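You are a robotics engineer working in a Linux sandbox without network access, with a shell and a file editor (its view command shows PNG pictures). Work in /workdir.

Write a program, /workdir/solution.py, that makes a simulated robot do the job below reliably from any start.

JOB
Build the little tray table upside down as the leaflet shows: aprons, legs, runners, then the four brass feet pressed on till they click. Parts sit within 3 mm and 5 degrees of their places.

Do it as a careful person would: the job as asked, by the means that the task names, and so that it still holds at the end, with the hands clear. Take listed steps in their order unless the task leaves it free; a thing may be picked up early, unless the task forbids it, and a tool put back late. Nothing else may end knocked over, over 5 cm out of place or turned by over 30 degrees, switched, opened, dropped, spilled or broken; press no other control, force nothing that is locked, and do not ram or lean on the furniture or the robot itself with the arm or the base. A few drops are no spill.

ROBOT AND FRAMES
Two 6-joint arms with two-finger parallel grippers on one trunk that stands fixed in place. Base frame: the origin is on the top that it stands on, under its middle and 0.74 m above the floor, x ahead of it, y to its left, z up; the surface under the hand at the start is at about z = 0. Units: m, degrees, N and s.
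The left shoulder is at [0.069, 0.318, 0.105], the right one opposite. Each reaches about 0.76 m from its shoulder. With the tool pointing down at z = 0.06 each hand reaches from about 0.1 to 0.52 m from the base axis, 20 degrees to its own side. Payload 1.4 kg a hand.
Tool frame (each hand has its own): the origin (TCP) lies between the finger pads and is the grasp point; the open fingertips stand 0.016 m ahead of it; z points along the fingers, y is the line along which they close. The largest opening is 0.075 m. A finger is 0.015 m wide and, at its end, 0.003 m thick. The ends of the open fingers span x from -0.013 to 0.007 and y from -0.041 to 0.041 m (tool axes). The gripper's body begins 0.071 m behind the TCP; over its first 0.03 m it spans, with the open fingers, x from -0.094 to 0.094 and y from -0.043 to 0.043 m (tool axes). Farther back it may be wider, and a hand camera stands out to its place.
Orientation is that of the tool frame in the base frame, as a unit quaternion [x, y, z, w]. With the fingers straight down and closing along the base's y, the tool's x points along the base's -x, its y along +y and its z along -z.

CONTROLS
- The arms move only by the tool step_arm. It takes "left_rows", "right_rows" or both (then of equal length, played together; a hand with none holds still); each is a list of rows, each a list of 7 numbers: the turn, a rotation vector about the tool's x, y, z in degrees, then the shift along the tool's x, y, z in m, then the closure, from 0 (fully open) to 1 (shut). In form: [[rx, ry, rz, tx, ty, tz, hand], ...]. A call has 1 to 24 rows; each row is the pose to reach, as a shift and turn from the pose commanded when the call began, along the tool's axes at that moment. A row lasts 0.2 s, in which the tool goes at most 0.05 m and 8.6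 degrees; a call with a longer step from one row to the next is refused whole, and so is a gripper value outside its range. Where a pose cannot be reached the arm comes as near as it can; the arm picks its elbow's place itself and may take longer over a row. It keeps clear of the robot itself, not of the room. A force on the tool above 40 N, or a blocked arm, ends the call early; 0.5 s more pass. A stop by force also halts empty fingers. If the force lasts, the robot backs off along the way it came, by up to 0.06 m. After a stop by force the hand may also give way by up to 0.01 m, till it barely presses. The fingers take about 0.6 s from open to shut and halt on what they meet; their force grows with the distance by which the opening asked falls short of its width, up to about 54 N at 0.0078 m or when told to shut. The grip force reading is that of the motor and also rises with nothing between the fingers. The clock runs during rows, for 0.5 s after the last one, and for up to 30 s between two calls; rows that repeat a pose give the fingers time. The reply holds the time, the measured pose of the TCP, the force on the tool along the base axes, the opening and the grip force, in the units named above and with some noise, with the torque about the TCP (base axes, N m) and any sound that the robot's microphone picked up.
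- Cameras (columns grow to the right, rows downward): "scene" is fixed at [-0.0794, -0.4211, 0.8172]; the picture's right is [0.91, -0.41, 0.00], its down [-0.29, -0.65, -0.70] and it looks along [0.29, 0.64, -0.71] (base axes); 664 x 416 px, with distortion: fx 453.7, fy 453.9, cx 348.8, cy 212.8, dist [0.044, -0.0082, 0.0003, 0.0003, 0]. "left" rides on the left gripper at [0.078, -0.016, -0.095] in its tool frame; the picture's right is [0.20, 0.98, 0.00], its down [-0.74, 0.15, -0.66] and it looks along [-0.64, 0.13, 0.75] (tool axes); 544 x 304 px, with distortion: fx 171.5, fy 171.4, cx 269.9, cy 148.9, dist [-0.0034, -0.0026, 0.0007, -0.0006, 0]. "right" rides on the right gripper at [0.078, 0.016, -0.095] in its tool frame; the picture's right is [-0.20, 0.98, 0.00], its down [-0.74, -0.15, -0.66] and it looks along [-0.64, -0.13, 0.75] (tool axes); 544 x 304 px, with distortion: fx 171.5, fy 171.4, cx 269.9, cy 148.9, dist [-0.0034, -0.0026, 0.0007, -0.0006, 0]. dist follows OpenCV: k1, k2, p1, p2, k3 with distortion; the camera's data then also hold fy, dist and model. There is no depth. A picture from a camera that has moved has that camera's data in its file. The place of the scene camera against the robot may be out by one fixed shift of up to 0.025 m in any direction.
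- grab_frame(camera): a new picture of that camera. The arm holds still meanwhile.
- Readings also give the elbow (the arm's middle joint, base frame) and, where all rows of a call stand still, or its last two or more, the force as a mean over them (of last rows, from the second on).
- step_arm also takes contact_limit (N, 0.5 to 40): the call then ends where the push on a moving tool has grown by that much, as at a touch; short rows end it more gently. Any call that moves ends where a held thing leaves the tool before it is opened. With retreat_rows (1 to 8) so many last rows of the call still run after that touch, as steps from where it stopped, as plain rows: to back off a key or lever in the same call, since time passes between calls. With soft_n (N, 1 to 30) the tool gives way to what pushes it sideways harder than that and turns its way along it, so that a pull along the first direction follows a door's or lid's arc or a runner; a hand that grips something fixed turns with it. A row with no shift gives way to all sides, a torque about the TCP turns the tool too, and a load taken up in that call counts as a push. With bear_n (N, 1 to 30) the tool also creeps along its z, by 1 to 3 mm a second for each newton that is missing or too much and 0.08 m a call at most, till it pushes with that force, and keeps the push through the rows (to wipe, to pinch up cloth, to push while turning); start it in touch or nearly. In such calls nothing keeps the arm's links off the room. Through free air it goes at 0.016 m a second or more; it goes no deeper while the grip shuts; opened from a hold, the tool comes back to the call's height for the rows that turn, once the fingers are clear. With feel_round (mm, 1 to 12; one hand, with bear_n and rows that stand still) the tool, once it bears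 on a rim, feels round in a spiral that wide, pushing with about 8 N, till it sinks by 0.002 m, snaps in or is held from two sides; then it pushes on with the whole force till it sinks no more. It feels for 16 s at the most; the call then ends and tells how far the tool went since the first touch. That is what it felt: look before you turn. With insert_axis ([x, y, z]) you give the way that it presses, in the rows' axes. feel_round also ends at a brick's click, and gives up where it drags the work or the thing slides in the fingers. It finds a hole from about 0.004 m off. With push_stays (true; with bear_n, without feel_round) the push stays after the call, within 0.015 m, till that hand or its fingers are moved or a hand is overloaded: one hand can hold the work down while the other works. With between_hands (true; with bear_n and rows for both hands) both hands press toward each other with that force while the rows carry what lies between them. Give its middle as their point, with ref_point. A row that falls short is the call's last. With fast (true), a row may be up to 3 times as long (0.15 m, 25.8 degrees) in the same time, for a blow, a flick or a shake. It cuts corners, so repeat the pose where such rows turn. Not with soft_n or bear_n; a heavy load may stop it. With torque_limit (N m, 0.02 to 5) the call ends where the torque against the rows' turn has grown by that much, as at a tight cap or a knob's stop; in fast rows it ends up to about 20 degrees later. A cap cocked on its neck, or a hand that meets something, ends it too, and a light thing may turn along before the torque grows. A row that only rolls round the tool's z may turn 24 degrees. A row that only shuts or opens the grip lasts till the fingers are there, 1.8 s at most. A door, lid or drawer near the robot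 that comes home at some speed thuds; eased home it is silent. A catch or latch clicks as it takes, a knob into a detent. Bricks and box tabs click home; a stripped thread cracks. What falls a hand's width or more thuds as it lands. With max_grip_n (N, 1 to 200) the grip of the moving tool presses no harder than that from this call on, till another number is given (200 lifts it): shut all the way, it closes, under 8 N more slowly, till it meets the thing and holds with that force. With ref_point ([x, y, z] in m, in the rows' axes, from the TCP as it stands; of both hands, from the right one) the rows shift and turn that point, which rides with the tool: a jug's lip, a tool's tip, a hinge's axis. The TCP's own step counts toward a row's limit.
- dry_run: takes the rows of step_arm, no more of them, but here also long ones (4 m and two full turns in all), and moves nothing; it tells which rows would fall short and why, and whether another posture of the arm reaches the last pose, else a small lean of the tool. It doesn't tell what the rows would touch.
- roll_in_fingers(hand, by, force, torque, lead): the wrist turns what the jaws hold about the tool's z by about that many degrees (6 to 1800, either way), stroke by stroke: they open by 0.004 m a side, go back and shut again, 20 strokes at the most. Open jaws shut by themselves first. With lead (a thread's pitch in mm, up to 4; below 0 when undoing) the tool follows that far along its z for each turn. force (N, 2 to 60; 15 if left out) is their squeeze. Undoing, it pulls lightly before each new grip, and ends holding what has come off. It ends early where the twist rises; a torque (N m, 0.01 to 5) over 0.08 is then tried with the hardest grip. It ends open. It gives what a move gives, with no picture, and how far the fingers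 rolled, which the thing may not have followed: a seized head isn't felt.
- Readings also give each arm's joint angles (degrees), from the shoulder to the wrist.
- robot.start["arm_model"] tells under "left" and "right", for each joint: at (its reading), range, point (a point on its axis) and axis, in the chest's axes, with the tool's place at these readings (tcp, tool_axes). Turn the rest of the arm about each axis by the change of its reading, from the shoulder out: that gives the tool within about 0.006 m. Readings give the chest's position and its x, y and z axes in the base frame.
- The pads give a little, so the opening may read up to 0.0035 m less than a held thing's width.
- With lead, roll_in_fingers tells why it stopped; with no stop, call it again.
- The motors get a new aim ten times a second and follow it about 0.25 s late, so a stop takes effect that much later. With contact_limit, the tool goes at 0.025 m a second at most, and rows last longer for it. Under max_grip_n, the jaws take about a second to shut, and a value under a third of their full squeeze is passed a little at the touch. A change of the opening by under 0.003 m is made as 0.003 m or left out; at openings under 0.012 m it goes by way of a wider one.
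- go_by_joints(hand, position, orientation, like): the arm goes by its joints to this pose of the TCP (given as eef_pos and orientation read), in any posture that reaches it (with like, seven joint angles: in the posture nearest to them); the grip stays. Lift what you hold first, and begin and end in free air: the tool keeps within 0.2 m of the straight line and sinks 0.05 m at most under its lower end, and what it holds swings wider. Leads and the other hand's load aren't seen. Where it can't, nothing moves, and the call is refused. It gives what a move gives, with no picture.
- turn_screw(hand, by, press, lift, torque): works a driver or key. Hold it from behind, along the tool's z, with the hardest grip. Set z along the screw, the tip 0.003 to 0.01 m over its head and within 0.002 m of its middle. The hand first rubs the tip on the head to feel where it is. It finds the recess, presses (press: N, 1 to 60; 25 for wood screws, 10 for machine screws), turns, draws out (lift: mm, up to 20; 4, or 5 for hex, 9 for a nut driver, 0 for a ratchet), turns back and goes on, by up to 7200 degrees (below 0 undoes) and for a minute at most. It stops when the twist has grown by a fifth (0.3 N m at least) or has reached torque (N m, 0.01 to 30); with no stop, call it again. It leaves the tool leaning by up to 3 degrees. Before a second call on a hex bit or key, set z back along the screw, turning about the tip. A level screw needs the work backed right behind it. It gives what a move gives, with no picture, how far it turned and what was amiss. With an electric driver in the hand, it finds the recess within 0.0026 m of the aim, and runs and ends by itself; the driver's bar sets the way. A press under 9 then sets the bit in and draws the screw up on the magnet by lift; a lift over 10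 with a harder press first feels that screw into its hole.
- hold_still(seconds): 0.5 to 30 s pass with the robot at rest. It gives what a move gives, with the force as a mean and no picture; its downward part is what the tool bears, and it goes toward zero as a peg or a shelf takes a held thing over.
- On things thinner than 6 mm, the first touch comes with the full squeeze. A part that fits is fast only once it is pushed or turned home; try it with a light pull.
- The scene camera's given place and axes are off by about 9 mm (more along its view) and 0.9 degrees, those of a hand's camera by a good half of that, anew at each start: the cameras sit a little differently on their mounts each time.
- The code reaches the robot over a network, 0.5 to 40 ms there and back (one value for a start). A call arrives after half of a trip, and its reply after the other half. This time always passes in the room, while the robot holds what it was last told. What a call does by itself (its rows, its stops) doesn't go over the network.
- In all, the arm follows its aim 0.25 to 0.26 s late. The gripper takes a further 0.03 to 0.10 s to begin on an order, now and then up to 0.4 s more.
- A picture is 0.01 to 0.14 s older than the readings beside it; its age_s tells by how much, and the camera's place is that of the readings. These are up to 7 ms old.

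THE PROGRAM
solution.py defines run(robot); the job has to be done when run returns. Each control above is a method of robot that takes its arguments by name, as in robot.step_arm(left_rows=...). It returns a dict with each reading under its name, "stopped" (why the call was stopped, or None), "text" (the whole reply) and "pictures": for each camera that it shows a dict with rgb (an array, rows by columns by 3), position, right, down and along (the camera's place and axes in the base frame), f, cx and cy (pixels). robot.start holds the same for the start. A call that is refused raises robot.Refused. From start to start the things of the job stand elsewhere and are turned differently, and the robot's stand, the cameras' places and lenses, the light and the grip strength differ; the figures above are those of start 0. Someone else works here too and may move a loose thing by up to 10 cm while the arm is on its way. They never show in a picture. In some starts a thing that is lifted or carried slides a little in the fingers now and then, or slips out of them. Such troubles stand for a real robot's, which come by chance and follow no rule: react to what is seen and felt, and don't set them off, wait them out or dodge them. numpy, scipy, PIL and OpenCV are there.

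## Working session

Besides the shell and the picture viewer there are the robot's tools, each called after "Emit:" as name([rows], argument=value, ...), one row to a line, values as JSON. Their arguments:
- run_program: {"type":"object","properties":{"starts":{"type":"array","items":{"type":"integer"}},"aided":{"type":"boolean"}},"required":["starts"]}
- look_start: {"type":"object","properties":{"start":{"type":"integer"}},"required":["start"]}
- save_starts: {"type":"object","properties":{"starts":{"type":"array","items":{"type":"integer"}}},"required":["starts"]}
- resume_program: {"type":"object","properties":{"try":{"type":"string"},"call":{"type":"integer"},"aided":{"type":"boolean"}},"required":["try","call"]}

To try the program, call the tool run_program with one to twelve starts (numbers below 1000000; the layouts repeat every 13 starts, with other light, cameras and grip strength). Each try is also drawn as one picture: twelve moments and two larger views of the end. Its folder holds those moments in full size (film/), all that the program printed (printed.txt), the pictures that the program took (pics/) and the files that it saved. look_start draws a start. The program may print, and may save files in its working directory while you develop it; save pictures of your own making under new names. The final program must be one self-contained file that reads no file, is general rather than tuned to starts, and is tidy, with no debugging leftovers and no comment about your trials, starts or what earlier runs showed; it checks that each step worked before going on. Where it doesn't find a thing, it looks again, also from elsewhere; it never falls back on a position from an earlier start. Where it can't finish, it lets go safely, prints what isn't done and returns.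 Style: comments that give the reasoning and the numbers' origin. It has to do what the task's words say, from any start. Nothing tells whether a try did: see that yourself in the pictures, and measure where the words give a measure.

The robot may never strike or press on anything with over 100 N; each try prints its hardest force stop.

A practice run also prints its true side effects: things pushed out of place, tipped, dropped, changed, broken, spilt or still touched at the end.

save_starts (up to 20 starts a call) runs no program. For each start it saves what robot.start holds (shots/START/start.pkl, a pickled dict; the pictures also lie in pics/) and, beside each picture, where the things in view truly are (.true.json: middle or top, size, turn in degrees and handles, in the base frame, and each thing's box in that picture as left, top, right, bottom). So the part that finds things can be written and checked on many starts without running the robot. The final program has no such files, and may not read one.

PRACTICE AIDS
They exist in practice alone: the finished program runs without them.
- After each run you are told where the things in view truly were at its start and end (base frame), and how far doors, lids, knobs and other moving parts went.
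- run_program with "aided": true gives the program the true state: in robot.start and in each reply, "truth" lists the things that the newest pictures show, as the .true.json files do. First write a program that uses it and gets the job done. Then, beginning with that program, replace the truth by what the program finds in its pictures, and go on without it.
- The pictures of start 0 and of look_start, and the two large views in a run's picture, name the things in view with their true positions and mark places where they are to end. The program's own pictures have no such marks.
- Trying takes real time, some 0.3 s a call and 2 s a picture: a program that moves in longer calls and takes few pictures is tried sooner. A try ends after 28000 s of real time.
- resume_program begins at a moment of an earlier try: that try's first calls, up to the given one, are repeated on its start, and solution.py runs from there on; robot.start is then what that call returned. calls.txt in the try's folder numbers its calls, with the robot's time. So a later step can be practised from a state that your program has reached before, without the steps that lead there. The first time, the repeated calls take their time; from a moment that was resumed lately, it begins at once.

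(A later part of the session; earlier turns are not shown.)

```bash
cd /workdir && cat src/a_geometry.py src/b_shapes.py
```

```text
"""Build the little tray table upside down: aprons, legs, runners, feet.

The joint readings are off by up to 2 cm while the parts fit to 0.6 mm, so everything is measured
with the hand cameras.  Outline models of the parts are fitted to the pictures, and one Kalman
filter keeps the poses of the parts together with the errors of both arms.  A part is picked by
sight, measured in the fingers, lined up over its place by sight and eased in with a small wiggle.

Units: m, rad.  Poses are 4 x 4 matrices; small changes of a pose are twists (turn, shift).
"""
import contextlib
import copy
import functools
import itertools

import cv2
import numpy as np
from scipy.spatial.transform import Rotation

DEG, MM = np.pi / 180, 1e-3
X, Y, Z = 0, 1, 2
UP = np.array([0.0, 0.0, 1.0])


# ------------------------------------------------------------------------------------ geometry

def turn(axis, angle):
    """The pose(s) turned by angle about a coordinate axis."""
    angle = np.asarray(angle, float)
    T = np.zeros(angle.shape + (4, 4)) + np.eye(4)
    i, j = (axis + 1) % 3, (axis + 2) % 3
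    T[..., i, i] = T[..., j, j] = np.cos(angle)
    T[..., j, i] = np.sin(angle)
    T[..., i, j] = -np.sin(angle)
    return T


def shift(x=0.0, y=0.0, z=0.0):
    """The pose(s) shifted along the coordinate axes."""
    T = np.zeros(np.broadcast(x, y, z).shape + (4, 4)) + np.eye(4)
    T[..., 0, 3], T[..., 1, 3], T[..., 2, 3] = x, y, z
    return T


def inv(T):
    U = T.copy()
    U[..., :3, :3] = np.swapaxes(T[..., :3, :3], -1, -2)
    U[..., :3, 3:] = -U[..., :3, :3] @ T[..., :3, 3:]
    return U


def carry(T, points):
    """Points (n x 3) of a frame, as seen from outside when the frame has the pose(s) T."""
    return points @ np.swapaxes(T[..., :3, :3], -1, -2) + T[..., None, :3, 3]


def delta(twist_):
    T = shift(*twist_[3:])
    T[:3, :3] = cv2.Rodrigues(np.array(twist_[:3], float))[0]
    return T


def twist(T):
    return np.r_[cv2.Rodrigues(np.array(T[:3, :3]))[0].ravel(), T[:3, 3]]


def adjoint(T):
    """Takes a twist in the frame T to the same twist in the outer frame."""
    A = np.zeros((6, 6))
    A[:3, :3] = A[3:, 3:] = T[:3, :3]
    A[3:, :3] = np.cross(T[:3, 3], T[:3, :3].T).T
    return A


def spread(degrees, millimetres):
    """The covariance of a twist with these standard deviations (one or three of each)."""
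    return np.diag(np.r_[np.multiply(degrees, [DEG] * 3), np.multiply(millimetres, [MM] * 3)] ** 2)


def norm(v):
    return np.linalg.norm(v, axis=-1)


def unit(v):
    return v / (norm(v)[..., None] + 1e-12)


def ramp(value, low, high):
    return np.clip((value - low) / (high - low), 0, 1)


def grid(*axes):
    """All combinations of the given values, one to a row."""
    return np.stack(np.meshgrid(*axes, indexing="ij"), -1).reshape(-1, len(axes)).astype(float)


class Boxes:
    """Boxes in space, each a pose and its three half sizes."""

    def __init__(self, boxes):
        self.boxes = boxes
        self.into = inv(np.array([pose for pose, _ in boxes]).reshape(-1, 4, 4))
        self.half = np.array([half for _, half in boxes]).reshape(-1, 1, 3)

    def distance(self, points):
        """From each box (first axis) to each point; below zero inside it."""
        d = np.abs(carry(self.into, points.reshape(-1, 3))) - self.half
        x, y, z = np.moveaxis(d, -1, 0)
        outside = np.sqrt(np.maximum(x, 0) ** 2 + np.maximum(y, 0) ** 2 + np.maximum(z, 0) ** 2)
        return (outside + np.minimum(np.maximum(np.maximum(x, y), z), 0)).reshape(len(d), *points.shape[:-1])

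    def near(self, balls, reach):
        """Those of the boxes that may come within reach of these balls (centre and radius)."""
        points = balls.reshape(-1, 4)[:, :3]
        cells = np.unique(np.rint(points / 0.04).astype(np.int16).copy().view("i2,i2,i2")).view(np.int16)
        close = self.distance(cells.reshape(-1, 3) * 0.04).min(1) < reach + 0.035 + balls[..., 3].max()
        return Boxes([box for box, keep in zip(self.boxes, close) if keep])

    def hide(self, eye, points, grow):
        """Which points have a box, grown on all sides, between them and the eye."""
        start = carry(self.into, eye[None])
        way = carry(self.into, points) - start + 1e-12
        a, b = (-self.half - grow - start) / way, (self.half + grow - start) / way
        enter, leave = np.minimum(a, b).max(-1), np.maximum(a, b).min(-1)
        return ((enter < leave) & (enter < 1) & (leave > 0)).any(0)


# ---------------------------------------------------------------------------------- kinematics
# The six joints are counted alike for both arms: swing, shoulder, elbow, wrist pitch, wrist roll
# and spin.  Link lengths and ranges are those of robot.start["arm_model"].

SIDES = {"left": 1, "right": -1}
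UPPER_ARM, FOREARM, WRIST = 0.264, (0.245, 0.06), 0.074
FINGERS_DOWN = turn(Y, np.pi)
FLANGE_TO_TOOL = FINGERS_DOWN @ shift(0.044, 0, 0.1663)
LINKS = [np.eye(4), shift(0.02), shift(z=UPPER_ARM) @ turn(Y, -np.pi / 2),
         shift(FOREARM[0], 0, FOREARM[1]) @ turn(Y, -np.pi / 2), shift(z=-WRIST), np.eye(4)]
JOINT_AXES = [Z, Y, Y, Y, X, Z]
# The ranges, cut down to where the arm is neither stretched nor folded nor pointing backward.
LOWEST = np.array([-115, -55, 37, -86, -70, -116]) * DEG
HIGHEST = np.array([115, 85, 165, 86, 70, 116]) * DEG


def arm_base(side):
    return shift(0.06, 0.3 * SIDES[side], 0.105)


def chain(base, q):
    """The frames of the six joints and of the tool for joint angles q (... x 6)."""
    frames, T = [], base
    for k in range(6):
        T = T @ LINKS[k] @ turn(JOINT_AXES[k], q[..., k])
        frames.append(T)
    return frames + [T @ FLANGE_TO_TOOL]


def solve(base, tool):
    """The joint angles for tool pose(s), elbow up.  Out of reach they are out of range."""
    flange = inv(base) @ tool @ inv(FLANGE_TO_TOOL)
    x, y, z = np.moveaxis(flange[..., :3, 3], -1, 0)
    swing = np.arctan2(y, x)
    R = turn(Z, -swing) @ flange
    pitch = np.arctan2(R[..., 0, 2], R[..., 2, 2])
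    roll = np.arcsin(np.clip(-R[..., 1, 2], -1, 1))
    spin = np.arctan2(R[..., 1, 0], R[..., 1, 1])
    out, up = np.hypot(x, y) - 0.02 + WRIST * np.sin(pitch), z + WRIST * np.cos(pitch)
    d, a, b = np.hypot(out, up), UPPER_ARM, np.hypot(*FOREARM)
    shoulder = np.arctan2(out, up) - np.arccos(np.clip((d * d + a * a - b * b) / (2 * a * d), -1, 1))
    elbow = np.arccos(np.clip((d * d - a * a - b * b) / (2 * a * b), -1, 1)) + np.arctan2(FOREARM[1], FOREARM[0])
    return np.stack([swing, shoulder, elbow, pitch + np.pi - shoulder - elbow, roll, spin], -1)


def joint_twists(frames):
    """The twist (in the base frame, 6 x 6, a column each) that one radian of each joint gives."""
    axes = np.array([T[:3, axis] for T, axis in zip(frames, JOINT_AXES)])
    points = np.array([T[:3, 3] for T in frames[:6]])
    return np.vstack([axes.T, np.cross(points, axes).T])


def weight_torques(frames):
    """What the arm's weight does to each joint (N m); the masses are rough, only the form counts."""
    twists, torques = joint_twists(frames), np.zeros(6)
    for link, kg, point in ((1, 1.3, (0, 0, 0.13)), (2, 1.4, (0.16, 0, 0.04)), (5, 1.0, (0, 0, -0.046))):
        x, y, _ = carry(frames[link], np.array([point]))[0]
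        torques[:link + 1] -= 9.81 * kg * (twists[0] * y - twists[1] * x + twists[5])[:link + 1]
    return torques


# -------------------------------------------------------------------------------------- shapes
# All sizes were measured from close pictures of the parts.  A part's origin is the middle of its
# underside, x runs along it (for a leg, along its slot) and z is up as it will sit in the table.

DARK_WOOD, LIGHT_WOOD, BRASS, BAMBOO, PAPER, RIM, SHADE = range(7)
# How log(red, green, blue) changes on stepping over an edge, out of each of these.
STEP_OFF = np.array([(-0.5, 0.9, 0), (0, -1, 1), (0, -1, 1), (0, -1, 1), (0.5, 0, -1), (-0.6, -0.4, 0), (0.6, 0.4, 0)])
ANY_CHANGE = (0, 0, 0)
PART_TINTS = (LIGHT_WOOD, DARK_WOOD, BRASS)


class Shape:
    """A thing's edges as sample points (for fitting) and its bulk as boxes (for hiding and hitting)."""

    def __init__(self, name, tint, step=3 * MM):
        self.name, self.tint, self.colour, self.step = name, tint, STEP_OFF[tint], step
        self.boxes, self.cores = [], []      # cores lie inside it and hide its own far edges
        self.deck = None                     # half length, half width and height of a face that parts stand on
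        self.sharp = np.zeros((0, 5, 3))     # point, direction, the two faces' normals, colour rule
        self.smooth = np.zeros((0, 2))       # radius and height on a round shaft along z

    def box(self, half_x, half_y, low, high, x=0.0, y=0.0):
        self.boxes.append((shift(x, y, (low + high) / 2), (half_x, half_y, (high - low) / 2)))

    def edge(self, a, b, face, other_face, colour=None):
        """A straight edge between two faces.  With a colour rule of its own it is a hollow's rim."""
        a, b = np.array(a, float), np.array(b, float)
        count = max(1, int(norm(b - a) / self.step))
        rule = ANY_CHANGE if colour is None else colour
        rows = [[a + (b - a) * (k + 0.5) / count, unit(b - a), face, other_face, rule] for k in range(count)]
        self.sharp = np.concatenate([self.sharp, rows])

    def loop(self, corners, height, face, hollow=False):
        """The level edges round a polygon that is listed counterclockwise."""
        corners = [np.array([x, y, height]) for x, y in corners]
        for a, b in zip(corners, corners[1:] + corners[:1]):
            wall = np.cross(unit(b - a), UP)
            self.edge(a, b, face * UP, wall, STEP_OFF[SHADE] if hollow else None)

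    def ring(self, radius, height, face, x=0.0, count=16, hollow=False):
        # The sides of a polygon drawn round the circle touch it at their middles.
        angles = np.arange(count) * 2 * np.pi / count
        radius /= np.cos(np.pi / count)
        self.loop(list(zip(x + radius * np.cos(angles), radius * np.sin(angles))), height, face, hollow)

    def posts(self, half_x, half_y, low, high):
        for sx, sy in grid((1, -1), (1, -1)):
            self.edge((sx * half_x, sy * half_y, low), (sx * half_x, sy * half_y, high), (sx, 0, 0), (0, sy, 0))

    def edges(self, eye):
        """Points, directions, outward normals, colour rules and trust of the edges that face the eye."""
        point, along, face, other, rule = np.moveaxis(self.sharp, 1, 0)
        sight = unit(eye - point)
        a, b = (sight * face).sum(1), (sight * other).sum(1)
        rim = rule.any(1)
        front, back = np.maximum(a, b), np.minimum(a, b)
        # A face seen almost edge-on is too thin for its inner edge to be told from the outer one,
        # and it mirrors the bench, so that the outer one is doubtful too.
        seen = np.where(rim, a > 0.15, (front > 0) & ((back <= 0) | (back > 0.1)))
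        trust = np.where(~rim & (front < 0.12), 0.2, 1)[seen]
        outward = np.where(rim[:, None], other, face + other)
        rule = np.where((~rim & (back <= 0))[:, None], self.colour, rule)
        found = [np.stack([point, along, outward, rule], 1)[seen]]
        radius, height = self.smooth.T
        off_axis = np.hypot(eye[X], eye[Y])
        if len(radius) and off_axis > 3 * radius.max():
            for side in (1, -1):
                angle = np.arctan2(eye[Y], eye[X]) + side * np.arccos(radius / off_axis)
                out = np.c_[np.cos(angle), np.sin(angle), 0 * angle]
                found.append(np.stack([out * radius[:, None] + UP * height[:, None],
                                       0 * out + UP, out, 0 * out + self.colour], 1))
        found = np.concatenate(found)
        return *np.moveaxis(found, 1, 0), np.r_[trust, np.ones(len(found) - len(trust))]


def rectangle(half_x, half_y, x=0.0, y=0.0):
    return [(x + half_x, y - half_y), (x + half_x, y + half_y), (x - half_x, y + half_y), (x - half_x, y - half_y)]


TOP_HEIGHT, GROOVE_DEPTH = 0.018, 0.007
APRON_HEIGHT, LEG_SHOULDER, LEG_HEIGHT, RUNNER_HEIGHT, FOOT_HEIGHT = 0.032, 0.096, 0.117, 0.012, 0.013
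LEG_X, LEG_Y, SHORT_APRON_X = 0.082, 0.066, 0.108       # the places in the top's frame


def top_shape():
    shape = Shape("top", DARK_WOOD)
    shape.box(0.13, 0.095, 0, TOP_HEIGHT)
    shape.deck = (0.13, 0.095, TOP_HEIGHT)
    half = [(0.13, -0.08), (0.13, 0.08), (0.115, 0.095), (-0.115, 0.095)]
    outline = half + [(-x, -y) for x, y in half]
    shape.loop(outline, TOP_HEIGHT, 1)
    groove, pocket = 0.0046, 0.0117
    near, far = LEG_X - pocket, LEG_X + pocket
    half = [(near, -groove), (near, -pocket), (far, -pocket), (far, -groove), (0.1006, -groove)]
    half += [(x, -y) for x, y in half[::-1]]
    for side in (1, -1):
        shape.loop([(s * x, s * y + side * LEG_Y) for s in (1, -1) for x, y in half], TOP_HEIGHT, 1, hollow=True)
        shape.loop(rectangle(groove, 0.0586, x=side * SHORT_APRON_X), TOP_HEIGHT, 1, hollow=True)
    return shape


def apron_shape(name, half_length, scallop):
    """A board whose upper edge has three scallops of that length between two flat ends."""
    shape, half = Shape(name, LIGHT_WOOD, 2.5 * MM), 0.004
    shape.box(half_length, half, 0, APRON_HEIGHT)
    shape.loop(rectangle(half_length, half), 0, -1)
    shape.posts(half_length, half, 0, APRON_HEIGHT)
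    x = np.arange(0.5, 15.1) / 10
    profile = np.c_[x * scallop, 0.028 - np.where(x < 0.5, 0.006, 0.004) * np.abs(np.cos(np.pi * x))]
    profile = np.r_[profile, [(1.5 * scallop + 0.002, APRON_HEIGHT), (half_length, APRON_HEIGHT)]]
    for end in (1, -1):
        for (xa, za), (xb, zb) in zip(profile, profile[1:]):
            for side in (1, -1):
                shape.edge((end * xa, side * half, za), (end * xb, side * half, zb),
                           unit(np.array([end * (za - zb), 0, xb - xa])), (0, side, 0))
        for x, face in ((half_length, (end, 0, 0)), (profile[-2, 0], (-0.9 * end, 0, 0.45))):
            shape.edge((end * x, -half, APRON_HEIGHT), (end * x, half, APRON_HEIGHT), UP, face)
        shape.cores.append((shift(end * (half_length + profile[-2, 0]) / 2, 0, 0.016),
                            ((half_length - profile[-2, 0]) / 2 - MM, half - MM / 2, 0.015)))
    return shape


def leg_shape():
    shape, half, slot, block = Shape("leg", DARK_WOOD, 2.5 * MM), 0.011, 0.0046, 0.043
    shape.box(half, half, 0, block)
    shape.box(0.009, 0.009, block, LEG_SHOULDER)
    shape.box(0.005, 0.005, LEG_SHOULDER, LEG_HEIGHT)
    shape.cores = [(shift(z=z) @ turn(Z, angle), (r, r, h)) for angle in np.array([0, 30, 60]) * DEG
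                   for z, r, h in ((0.069, 0.006, 0.026), (0.105, 0.003, 0.0105))]
    shape.posts(half, half, 0, block)
    shape.loop(rectangle(half, half), block, 1)
    for side in (1, -1):
        shape.edge((-half, side * half, 0), (half, side * half, 0), -UP, (0, side, 0))
        for end in (1, -1):
            x, y = end * half, side * slot
            shape.edge((x, y, 0), (x, side * half, 0), -UP, (end, 0, 0))
            shape.edge((x, y, 0), (x, y, 0.032), (end, 0, 0), (0, -side, 0))
    shape.ring(0.009, LEG_SHOULDER, 1)
    shape.ring(0.0042, LEG_HEIGHT - 0.0006, 1, count=10)        # the middle of the peg's chamfer
    shape.smooth = np.array([(0.009, z * MM) for z in (50, 53, 56, 59, 69, 72, 75, 78, 88, 91, 93)]
                            + [(0.0048, z * MM) for z in range(99, 115, 2)])
    return shape


def runner_shape():
    shape = Shape("runner", LIGHT_WOOD)
    shape.box(0.088, 0.012, 0, RUNNER_HEIGHT)
    shape.posts(0.088, 0.012, 0, RUNNER_HEIGHT)
    for height, face in ((0, -1), (RUNNER_HEIGHT, 1)):
        shape.loop(rectangle(0.088, 0.012), height, face)
        for end in (1, -1):
            shape.ring(0.0058, height, face, x=end * LEG_Y, count=20, hollow=True)
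    return shape


def foot_shape():
    shape = Shape("foot", BRASS)
    shape.box(0.009, 0.009, 0, FOOT_HEIGHT)
    shape.ring(0.009, 0, -1, count=24)
    shape.ring(0.0086, FOOT_HEIGHT - 0.0004, 1, count=24)       # the middle of the rounded edge
    shape.smooth = np.array([(0.009, z * MM) for z in (1.5, 3.5, 5.5, 7.5, 9.5)])
    return shape


def tray_shape(name, half_length, racks):
    """A rim, two bearers for a runner, and racks; each is half length, half width, height, x and y."""
    shape = Shape(name, RIM, 6 * MM)
    shape.deck = (half_length, 0.128, 0.005)
    bars = [bar for side in (1, -1) for bar in ((half_length, 0.002, 0.013, 0, side * 0.128),
                                                (0.002, 0.128, 0.013, side * half_length, 0),
                                                (0.004, 0.022, 0.013, side * 0.04, -0.09))]
    for half_x, half_y, height, x, y in bars + racks:
        shape.box(half_x, half_y, 0, height, x, y)
        # Its top is lighter than its sides; the rim's rounded corners are left out.
        ends = [half - 0.01 * (half > 0.1) for half in (half_x, half_y)]
        shape.loop(rectangle(*ends, x, y)[::-1], height, 1, hollow=True)
    return shape


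def leaflet_shape():
    """A tent of card whose faces lean by 20 degrees.  The origin is 3 cm behind the foot of its front."""
    shape = Shape("leaflet", PAPER, 10 * MM)
    shape.box(0.21, 0.03, 0, MM)
    front = shift(y=-0.03) @ turn(X, -20 * DEG)
    shape.boxes += [(front @ shift(0, 0.04, 0.141), (0.21, 0.04, 0.141)), (shift(y=0.12), (0.21, 0.1, 0.14))]
    corners = carry(front, np.array([(-0.21, 0, 0.282), (-0.21, 0, 0), (0.21, 0, 0), (0.21, 0, 0.282)]))
    for a, b in zip(corners, corners[1:]):
        shape.edge(a, b, -front[:3, Y], front[:3, Y] + 0.01 * np.cross(front[:3, Y], unit(b - a)))
    return shape


def basket_shape():
    """The basket with its heap of cloth, which is only in the way."""
    shape = Shape("basket", BAMBOO)
    shape.box(0.125, 0.125, 0, 0.035)
    shape.box(0.09, 0.09, 0, 0.07)
    return shape


def fingers_shape(width):
    """The outline of the open fingers as the hand's own camera sees it, in the tool frame."""
    shape = Shape("fingers", SHADE)
    outer = [(5.8, 3.05, 14.8), (5.9, 7.7, -11.6), (5.8, 21.3, -43.9)]
    inner = [(2.0, 0.1, 16.1), (-5.6, 0.2, 16.0), (-18.4, 0.1, 1.5), (-55.9, 2.7, -39.5)]
    for side, (line, out) in itertools.product((1, -1), ((outer, 1), (inner, -1))):
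        line = (np.array(line) * MM + (0, width / 2, 0)) * (1, side, 1)
        for a, b in zip(line, line[1:]):
            shape.edge(a, b, (1, 0, 0), (0, side * out, 0), STEP_OFF[SHADE])
    return shape


def gripper_hulls(width):
    """Convex pieces that together cover the gripper in its camera's picture."""
    tip = [(6, 0, 16), (6, 3, 16), (-6, 0, 16), (-6, 3, 16)]
    knee = [(6, 0, -12), (6, 8, -12), (-31, 0, -12)]
    root = [(6, 0, -48), (6, 24, -48), (6, 24, -69), (6, 0, -69), (-83, 2, -69)]
    hulls = [grid((-0.09, 0.007), (-0.05, 0.05), (-0.0605, -0.11))]
    for side, piece in itertools.product((1, -1), (tip + knee, knee + root)):
        hulls.append((np.array(piece) * MM + (0, width / 2, 0)) * (1, side, 1))
    return hulls


TOP, LEG, RUNNER, FOOT = top_shape(), leg_shape(), runner_shape(), foot_shape()
LEAFLET, BASKET = leaflet_shape(), basket_shape()
LEG_TRAY = tray_shape("leg tray", 0.143, [(0.128, 0.004, 0.023, 0, 0.065)])
APRON_TRAY = tray_shape("apron tray", 0.123, [(0.03, 0.003, 0.015, 0, slot + side) for slot, side in
                                              grid((-0.04, 0.005, 0.05, 0.095), (0.0075, -0.0075))])
LONG_APRON, SHORT_APRON = apron_shape("long apron", 0.1, 0.0427), apron_shape("short apron", 0.058, 0.028)
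```

```bash
cd /workdir && cat src/c_vision.py src/d_filter.py
```

```text
# ------------------------------------------------------------------------------ fitting outlines

EDGE_STEP = 0.08        # a step in log colour that is as likely an edge as grain
EDGE_ERROR = 0.6        # px; well above the scatter of single points, since neighbours err alike


def chroma(rgb):
    """Log of red over green, of green over blue, and of green."""
    log = np.log(rgb + 8)
    return np.stack([log[..., 0] - log[..., 1], log[..., 1] - log[..., 2], log[..., 1]], -1)


class View:
    """A hand camera's picture, with the joint angles and the opening at which it was taken."""

    def __init__(self, picture, arm, width):
        self.arm, self.width = arm, width
        self.lens = (picture["f"], picture["fy"], picture["cx"], picture["cy"], *picture["dist"][:4])
        self.q = solve(arm_base(arm.side), camera_pose(picture) @ inv(arm.nominal_mount))
        self.rgb = cv2.GaussianBlur(np.asarray(picture["rgb"], np.float32), (0, 0), 0.6)
        self.open = np.zeros(self.rgb.shape[:2], np.uint8)
        self.open[2:-2, 2:-2] = 1

    def mask_gripper(self):
        covered = np.zeros_like(self.open)
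        for hull in gripper_hulls(self.width):
            pixels = self.project(carry(inv(self.arm.mount()), hull))
            cv2.fillConvexPoly(covered, cv2.convexHull(np.rint(pixels).astype(np.int32)), 1)
        self.open[cv2.dilate(covered, np.ones((5, 5))) > 0] = 0

    def project(self, points):
        f, fy, cx, cy, k1, k2, p1, p2 = self.lens
        depth = np.maximum(points[..., 2], 1e-3)
        x, y = points[..., 0] / depth, points[..., 1] / depth
        r = np.minimum(x * x + y * y, 4)
        radial = 1 + k1 * r + k2 * r * r
        return np.stack([f * (x * radial + 2 * p1 * x * y + p2 * (r + 2 * x * x)) + cx,
                         fy * (y * radial + p1 * (r + 2 * y * y) + 2 * p2 * x * y) + cy], -1)

    def shows(self, pixels):
        rows, columns = self.open.shape
        return self.open[np.clip(pixels[..., 1] + 0.5, 0, rows - 1).astype(int),
                         np.clip(pixels[..., 0] + 0.5, 0, columns - 1).astype(int)] > 0

    def colours(self, pixels):
        return cv2.remap(self.rgb, pixels.astype(np.float32), None, cv2.INTER_LINEAR,
                         borderMode=cv2.BORDER_REPLICATE)

    def tints(self):
        """How much each pixel looks like dark wood, light wood, brass, bamboo, paper and a rim, from 0 to 1.

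        Colours are taken relative to the bench, which cancels the camera's cast.  As (u, v) the first
        five then measure about (0.32, 0.1), (0.15, 0.27), (0.13, 0.6), (0.04, 0.22) and (-0.12, -0.22).
        The trays have nearly the bench's colour, but their rims show as fine light lines.
        """
        u, v, light = np.moveaxis(chroma(self.rgb) - self.arm.bench_colour, -1, 0)
        red = ramp(u - 0.6 * v, 0.06, 0.18)
        return np.stack([red * ramp(v, -0.3, -0.15),
                         ramp(u + 0.6 * v, 0.08, 0.22) * ramp(u - 0.3 * v, 0, 0.04) * (1 - red),
                         ramp(v - 1.7 * u, 0.1, 0.3) * ramp(v, 0.2, 0.45),
                         ramp(v - 1.7 * u, 0.05, 0.12) * ramp(v, 0.08, 0.16),
                         ramp(-v, 0.08, 0.18) * ramp(-u, 0, 0.06) * ramp(light, -0.3, 0),
                         ramp(light - cv2.GaussianBlur(light, (0, 0), 2), 0, 0.1) * ramp(-u, -0.08, -0.02)], -1).astype(np.float16)


def camera_pose(picture):
    u, _, v = np.linalg.svd(np.array([picture["right"], picture["down"], picture["along"]]).T)
    T = shift(*picture["position"])
    T[:3, :3] = u @ v
    return T


class Outline:
    """A shape's edge points as they fall in a view when it has the pose T in the camera's frame."""

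    def __init__(self, view, shape, T, hiders):
        eye = inv(T)[:3, 3]
        point, along, outward, rule, trust = shape.edges(eye)
        seen = carry(T, point)
        pixel = view.project(seen)
        keep = (seen[:, 2] > 0.02) & view.shows(pixel) & ~hiders.hide(np.zeros(3), seen, 1.8 * MM)
        keep &= ~Boxes(shape.cores).hide(eye, point, 0)
        point, along, outward, seen = point[keep], along[keep], outward[keep], seen[keep]
        self.view, self.pixel, self.rule, self.trust = view, pixel[keep], rule[keep], trust[keep]
        rate = np.stack([view.project(seen + T[:3, k] * 1e-5) - self.pixel for k in range(3)], -1) * 1e5
        normal = unit(np.einsum("nij,nj->ni", rate, along))[:, ::-1] * (1, -1)
        slope = np.einsum("ni,nij->nj", normal, rate)
        sign = np.where((slope * outward).sum(1) < 0, -1, 1)[:, None]
        self.normal = normal * sign
        self.jacobian = np.c_[np.cross(point, slope), slope] * sign     # px outward for a twist

    def __len__(self):
        return len(self.pixel)

    def scan(self, reach):
        """Across each point: offsets in half pixels, colours there, edge strength, and what is in sight."""
        offsets = np.arange(-reach - 1, reach + 1.01, 0.5)
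        pixels = self.pixel[:, None] + self.normal[:, None] * offsets[:, None]
        aside = self.normal[:, None, ::-1] * (1, -1)
        colour = sum(self.view.colours(pixels + k * aside) for k in (-1, 0, 1)) / 3
        log = np.log(colour + 8)
        step = log[:, 4:] - log[:, :-4]
        # An edge that isn't of the expected colour still counts a little: glare hides colours.
        ruled = self.rule.any(1)[:, None]
        strength = np.maximum(np.einsum("nsk,nk->ns", step, self.rule), norm(step) * np.where(ruled, 0.1, 0.3))
        return offsets[2:-2], colour, strength, self.view.shows(pixels[:, 2:-2])

    def nearest_edges(self, reach):
        """The offset to the best edge within reach of each point, to a fraction of a pixel, and its weight."""
        offsets, colour, strength, _ = self.scan(reach + 1)
        # Blur is symmetric in light, not in grey levels; the power 1.5 leaves the least bias.
        light = colour ** 1.5
        slope = norm(light[:, 3:-1] - light[:, 1:-3])
        strength = strength * peaks(slope)
        best = np.clip((strength * np.exp(-(offsets / reach) ** 2)).argmax(1), 1, len(offsets) - 2)
        rows = np.arange(len(self))
        before, at, after = (slope[rows, best + k] for k in (-1, 0, 1))
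        between = np.clip((before - after) / (2 * (before - 2 * at + after) - 1e-9), -0.6, 0.6)
        return offsets[best] + 0.5 * between, belief(strength[rows, best])


def peaks(values):
    found = np.zeros(values.shape, bool)
    found[:, 1:-1] = (values[:, 1:-1] >= values[:, 2:]) & (values[:, 1:-1] > values[:, :-2])
    return found


def belief(strength):
    return strength ** 2 / (strength ** 2 + EDGE_STEP ** 2)


def search(outline, expected, cov, rng):
    """The twist that lays most of the outline on edges, by hill climbing from many draws of the prior."""
    J, information = outline.jacobian, np.linalg.inv(cov)
    reach = int(np.clip(3 * np.sqrt(np.median(((J @ cov) * J).sum(1))) + 3, 4, 45))
    offsets, _, strength, in_sight = outline.scan(reach)
    strength = strength * peaks(strength) * in_sight
    best = np.argsort(-strength, 1)[:, :8]
    weight, place = belief(np.take_along_axis(strength, best, 1)) * outline.trust[:, None], offsets[best]
    draws = expected + rng.standard_normal((160, 6)) @ np.linalg.cholesky(cov).T
    draws[0] = 0
    products, rows = (J[:, :, None] * J[:, None]).reshape(-1, 36), np.arange(len(J))
    for blur in [b for b in (4, 2, 1) if b <= reach / 2]:
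        pull = weight[:, None] * np.exp(-0.5 * ((offsets[:, None] - place[:, None]) / blur) ** 2)
        goal, pull = np.take_along_axis(place, pull.argmax(2), 1), pull.max(2)
        pull[:, [0, -1]] = 0
        for step in range(5):
            at = np.clip(np.rint((draws @ J.T + reach) * 2), 0, 4 * reach).astype(int)
            w = pull[rows, at] * 0.3 / blur ** 2
            if step < 4:
                pulled = (w * goal[rows, at]) @ J + information @ expected
                draws = np.linalg.solve((w @ products).reshape(-1, 6, 6) + information, pulled[..., None])[..., 0]
        off = draws - expected
        score = 0.3 * (pull[rows, at] + 0.3 * ~in_sight[rows, at]).sum(1) - 0.5 * ((off @ information) * off).sum(1)
        draws = draws[np.argsort(-score)[:len(draws) // 2]]
    return draws[0]


class Fit:
    """A shape fitted to a view, starting from the pose expected in the camera's frame and its covariance."""

    FEWEST_POINTS = 12

    def __init__(self, view, shape, expected, cov, hiders):
        self.pose, self.points, self.quality, self.surprise, self.merit = expected, 0, 0.0, 0.0, 0.0
        cov = cov + spread(0.01, 0.01)
        rng, information = np.random.default_rng(0), np.linalg.inv(cov)
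        for reach in (None, None, None, 2, 2, 1.5):
            outline = Outline(view, shape, self.pose, hiders)
            if len(outline) < self.FEWEST_POINTS:
                return
            J, back = outline.jacobian, twist(inv(self.pose) @ expected)
            if reach is None:
                if np.median(((J @ cov) * J).sum(1)) > 0.5 ** 2:
                    self.pose = self.pose @ delta(search(outline, back, cov, rng))
                continue
            offset, weight = outline.nearest_edges(reach)
            x = np.zeros(6)
            for tolerance in (0.6 * reach, 0.4 * reach, 0.5, 0.4):
                w = weight * outline.trust / (1 + ((offset - J @ x) / tolerance) ** 2) ** 2 / EDGE_ERROR ** 2
                self.information = (J.T * w) @ J
                x = np.linalg.solve(self.information + information, (J.T * w) @ offset + information @ back)
            self.pose = self.pose @ delta(x)
        self.outline, self.support = outline, weight * (np.abs(offset - J @ x) < 0.8)
        # Edges within a thing show only where the light happens to set them off, so they count less.
        self.points = len(outline)
        self.quality = np.average(self.support, weights=np.where(outline.rule.any(1), 1, 0.25) * outline.trust)
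        self.change = twist(inv(expected) @ self.pose)
        self.surprise = np.sqrt(self.change @ information @ self.change)
        self.merit = self.quality - 0.005 * self.surprise ** 2
# ---------------------------------------------------------------------------------- the filter

class Filter:
    """One Kalman filter over everything.  Each owner keeps its own mean and a block of the covariance."""

    def __init__(self):
        self.cov, self.owners = np.zeros((0, 0)), []

    def join(self, owner, cov):
        start, count = len(self.cov), len(cov)
        self.cov = np.pad(self.cov, (0, count))
        owner.block = slice(start, start + count)
        self.cov[owner.block, owner.block] = cov
        self.owners.append(owner)

    def leave(self, owner):
        start, count = owner.block.start, owner.block.stop - owner.block.start
        self.cov = np.delete(np.delete(self.cov, owner.block, 0), owner.block, 1)
        self.owners.remove(owner)
        for other in self.owners:
            if other.block.start > start:
                other.block = slice(other.block.start - count, other.block.stop - count)

    def recast(self, owner, J, cov):
        """The owner's error becomes J times the present state, and a new part of this covariance."""
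        self.cov[owner.block] = J @ self.cov
        self.cov[:, owner.block] = self.cov @ J.T
        self.loosen(owner, cov)

    def loosen(self, owner, cov):
        self.cov[owner.block, owner.block] += cov

    def rows(self, *blocks):
        """A Jacobian over the whole state from (owner, its columns) pairs."""
        J = np.zeros((6, len(self.cov)))
        for owner, columns in blocks:
            J[:, owner.block] += columns
        return J

    def update(self, J, expected_cov, change, information):
        """Take in a fit that moved by change from a prior of expected_cov and added this information."""
        gain = self.cov @ J.T
        step = gain @ np.linalg.solve(expected_cov, change)
        self.cov -= gain @ np.linalg.solve(np.eye(6) + information @ expected_cov, information) @ gain.T
        self.cov = (self.cov + self.cov.T) / 2
        for owner in self.owners:
            owner.correct(step[owner.block])


class Thing:
    """Something with a pose: on the bench (no parent), set in the top, or in a hand."""

    def __init__(self, shape, pose, parent=None):
        self.shape, self.local, self.parent = shape, pose, parent

    def correct(self, step):
        self.local = self.local @ delta(step)

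    @property
    def pose(self):
        return self.local if self.parent is None else self.parent.pose @ self.local

    def boxes(self, frame=np.eye(4)):
        pose = frame @ self.pose
        return [(pose @ centre, half) for centre, half in self.shape.boxes]


class ArmModel:
    """Where an arm truly is, given its readings.

    Its errors are: offsets of the joints, the stand of its base, the camera's seat on the gripper,
    bending under its weight, and play in the gears, which changes with every move.  Their likely
    sizes were measured on this kind of arm, with its camera against things of known place.
    """

    OFFSET, STAND, SEAT, BEND, PLAY = (slice(6 * k, 6 * k + 6) for k in range(5))
    PLAY_SIZE = np.array([0.11, 0.03, 0.03, 0.04, 0.05, 0.09]) * DEG

    def __init__(self, side, nominal_mount):
        self.side, self.nominal_mount, self.bench_colour = side, nominal_mount, None
        self.errors = np.zeros(30)
        self.errors[self.STAND][Y] = -0.85 * DEG
        self.errors[self.BEND] = np.array([0, 0.03, 0.05, 0.65, 0.9, 0]) * DEG      # for each N m
        self.q = self.seen_at = np.zeros(6)

    def prior(self):
        return np.diag(np.r_[(np.array([0.6, 0.6, 0.6, 2.5, 1.7, 2.2]) * DEG) ** 2,
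                             np.diag(spread(0.35, (11, 3.5, 2.5))), np.diag(spread(0.4, 4.5)),
                             (np.array([0, 0.05, 0.05, 0.3, 0.4, 0]) * DEG) ** 2, self.PLAY_SIZE ** 2])

    def correct(self, step):
        self.errors = self.errors + step

    def base(self):
        return arm_base(self.side) @ delta(self.errors[self.STAND])

    def mount(self):
        return delta(self.errors[self.SEAT]) @ self.nominal_mount

    def misreading(self, q):
        """True joint angles less the read ones."""
        torques = weight_torques(chain(arm_base(self.side), q))
        return self.errors[self.OFFSET] + self.errors[self.BEND] * torques + self.errors[self.PLAY]

    def tool(self, q):
        return chain(self.base(), q + self.misreading(q))[-1]

    @property
    def pose(self):
        return self.tool(self.q)

    def joints_for(self, tool):
        """The readings at which the tool truly has this pose."""
        true = solve(self.base(), tool)
        return true - self.misreading(true - self.errors[self.OFFSET])

    def camera(self, q):
        """The camera's pose and the twists (base frame) that the arm's errors give it."""
        frames = chain(self.base(), q + self.misreading(q))
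        joints = joint_twists(frames)
        columns = np.hstack([joints, adjoint(self.base()), adjoint(frames[-1]),
                             joints * weight_torques(frames), joints])
        return frames[-1] @ self.mount(), columns


class Scene:
    """The arms and the things, and how a picture corrects them."""

    # No picture is trusted beyond this: lenses and models have errors of their own.
    FLOOR = spread(0.03, 0.05)

    def __init__(self, arms):
        self.filter, self.arms, self.things = Filter(), arms, []
        for arm in arms:
            self.filter.join(arm, arm.prior())

    def add(self, shape, pose, cov, parent=None):
        thing = Thing(shape, pose, parent)
        self.filter.join(thing, cov)
        self.things.append(thing)
        return thing

    def remove(self, thing):
        self.filter.leave(thing)
        self.things.remove(thing)

    @contextlib.contextmanager
    def tentatively(self):
        """Whatever is added or believed in here is forgotten afterward."""
        items = [self, self.filter, *self.filter.owners]
        saved = [{name: copy.copy(value) for name, value in vars(item).items()
                  if isinstance(value, (list, np.ndarray))} for item in items]
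        yield
        for item, state in zip(items, saved):
            vars(item).update(state)

    def attach(self, thing, parent, kept=np.eye(6), cov=0.0):
        """Hand a thing over to another parent.  Of its error there, kept stays and cov is added."""
        J = self.rows(thing, 1) + self.rows(parent, -1)
        J = kept @ adjoint(inv(thing.pose)) @ J
        thing.local, thing.parent = inv(parent.pose) @ thing.pose if parent else thing.pose, parent
        self.filter.recast(thing, J, cov)

    def rows(self, owner, sign):
        """The twist (base frame) that the filter's errors give to a thing or to an arm's tool."""
        if owner is None:
            return 0.0
        if isinstance(owner, Thing):
            return self.filter.rows((owner, sign * adjoint(owner.pose))) + self.rows(owner.parent, sign)
        columns = owner.camera(owner.q)[1]
        columns[:, owner.SEAT] = 0
        return self.filter.rows((owner, sign * columns))

    def begin(self, view):
        """Before a new view: the play is partly forgotten, the more so the farther the arm has moved."""
        arm, cov = view.arm, self.filter.cov
        kept = 0.8 * np.exp(-np.abs(view.q - arm.seen_at).max() / (10 * DEG))
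        play = np.arange(arm.block.start, arm.block.stop)[arm.PLAY]
        cov[play] *= kept
        cov[:, play] *= kept
        cov[play, play] += (1 - kept ** 2) * arm.PLAY_SIZE ** 2
        arm.errors[arm.PLAY] *= kept
        arm.seen_at = view.q

    def expect(self, view, thing):
        """The thing's pose in the camera's frame and its Jacobian over the filter's state."""
        arm = view.arm
        blocks = [(thing, np.eye(6))] if thing in self.things else []
        if thing.parent is arm:
            columns = np.zeros((6, len(arm.errors)))
            columns[:, arm.SEAT] = -adjoint(inv(thing.local))
            return inv(arm.mount()) @ thing.local, self.filter.rows(*blocks, (arm, columns))
        camera, columns = arm.camera(view.q)
        if isinstance(thing.parent, Thing):
            blocks.append((thing.parent, adjoint(inv(thing.local))))
        return inv(camera) @ thing.pose, self.filter.rows(*blocks, (arm, -adjoint(inv(thing.pose)) @ columns))

    def ground(self, poses):
        """The height at which things would stand there: on the bench, in a tray or on the top."""
        heights = np.zeros(poses.shape[:-2])
        for thing in self.things:
            if thing.shape.deck:
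                within = (np.abs((inv(thing.pose) @ poses)[..., :2, 3]) < thing.shape.deck[:2]).all(-1)
                heights = np.maximum(heights, within * thing.shape.deck[Z])
        return heights

    def hiders(self, view, thing):
        into = inv(view.arm.camera(view.q)[0])
        return Boxes([box for other in self.things if other is not thing for box in other.boxes(into)])

    def fit(self, view, thing, extra=0.0):
        """Fit without believing it yet; extra is the covariance of a move that the thing may have made."""
        expected, J = self.expect(view, thing)
        cov = J @ self.filter.cov @ J.T + self.FLOOR + extra
        fit = Fit(view, thing.shape, expected, cov, self.hiders(view, thing))
        fit.thing, fit.rows, fit.cov, fit.extra = thing, J, cov, extra
        return fit

    def believe(self, fit):
        if np.any(fit.extra):
            self.filter.loosen(fit.thing, fit.extra)
        self.filter.update(fit.rows, fit.cov, fit.change, fit.information)

    def observe(self, view, thing, move=None, quality=0.4, only_moves=False):
        """Fit the thing and believe the fit if it is good.  A move is assumed only if it fits clearly better."""
        fit = still = self.fit(view, thing)
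        if move is not None and fit.merit < 0.85:
            moved = self.fit(view, thing, move)
            if moved.merit > fit.merit + 0.1:
                fit = moved
        fit.good = fit.quality >= quality and fit.surprise < 6
        if fit.good and not (only_moves and fit is still):
            self.believe(fit)
        return fit
```

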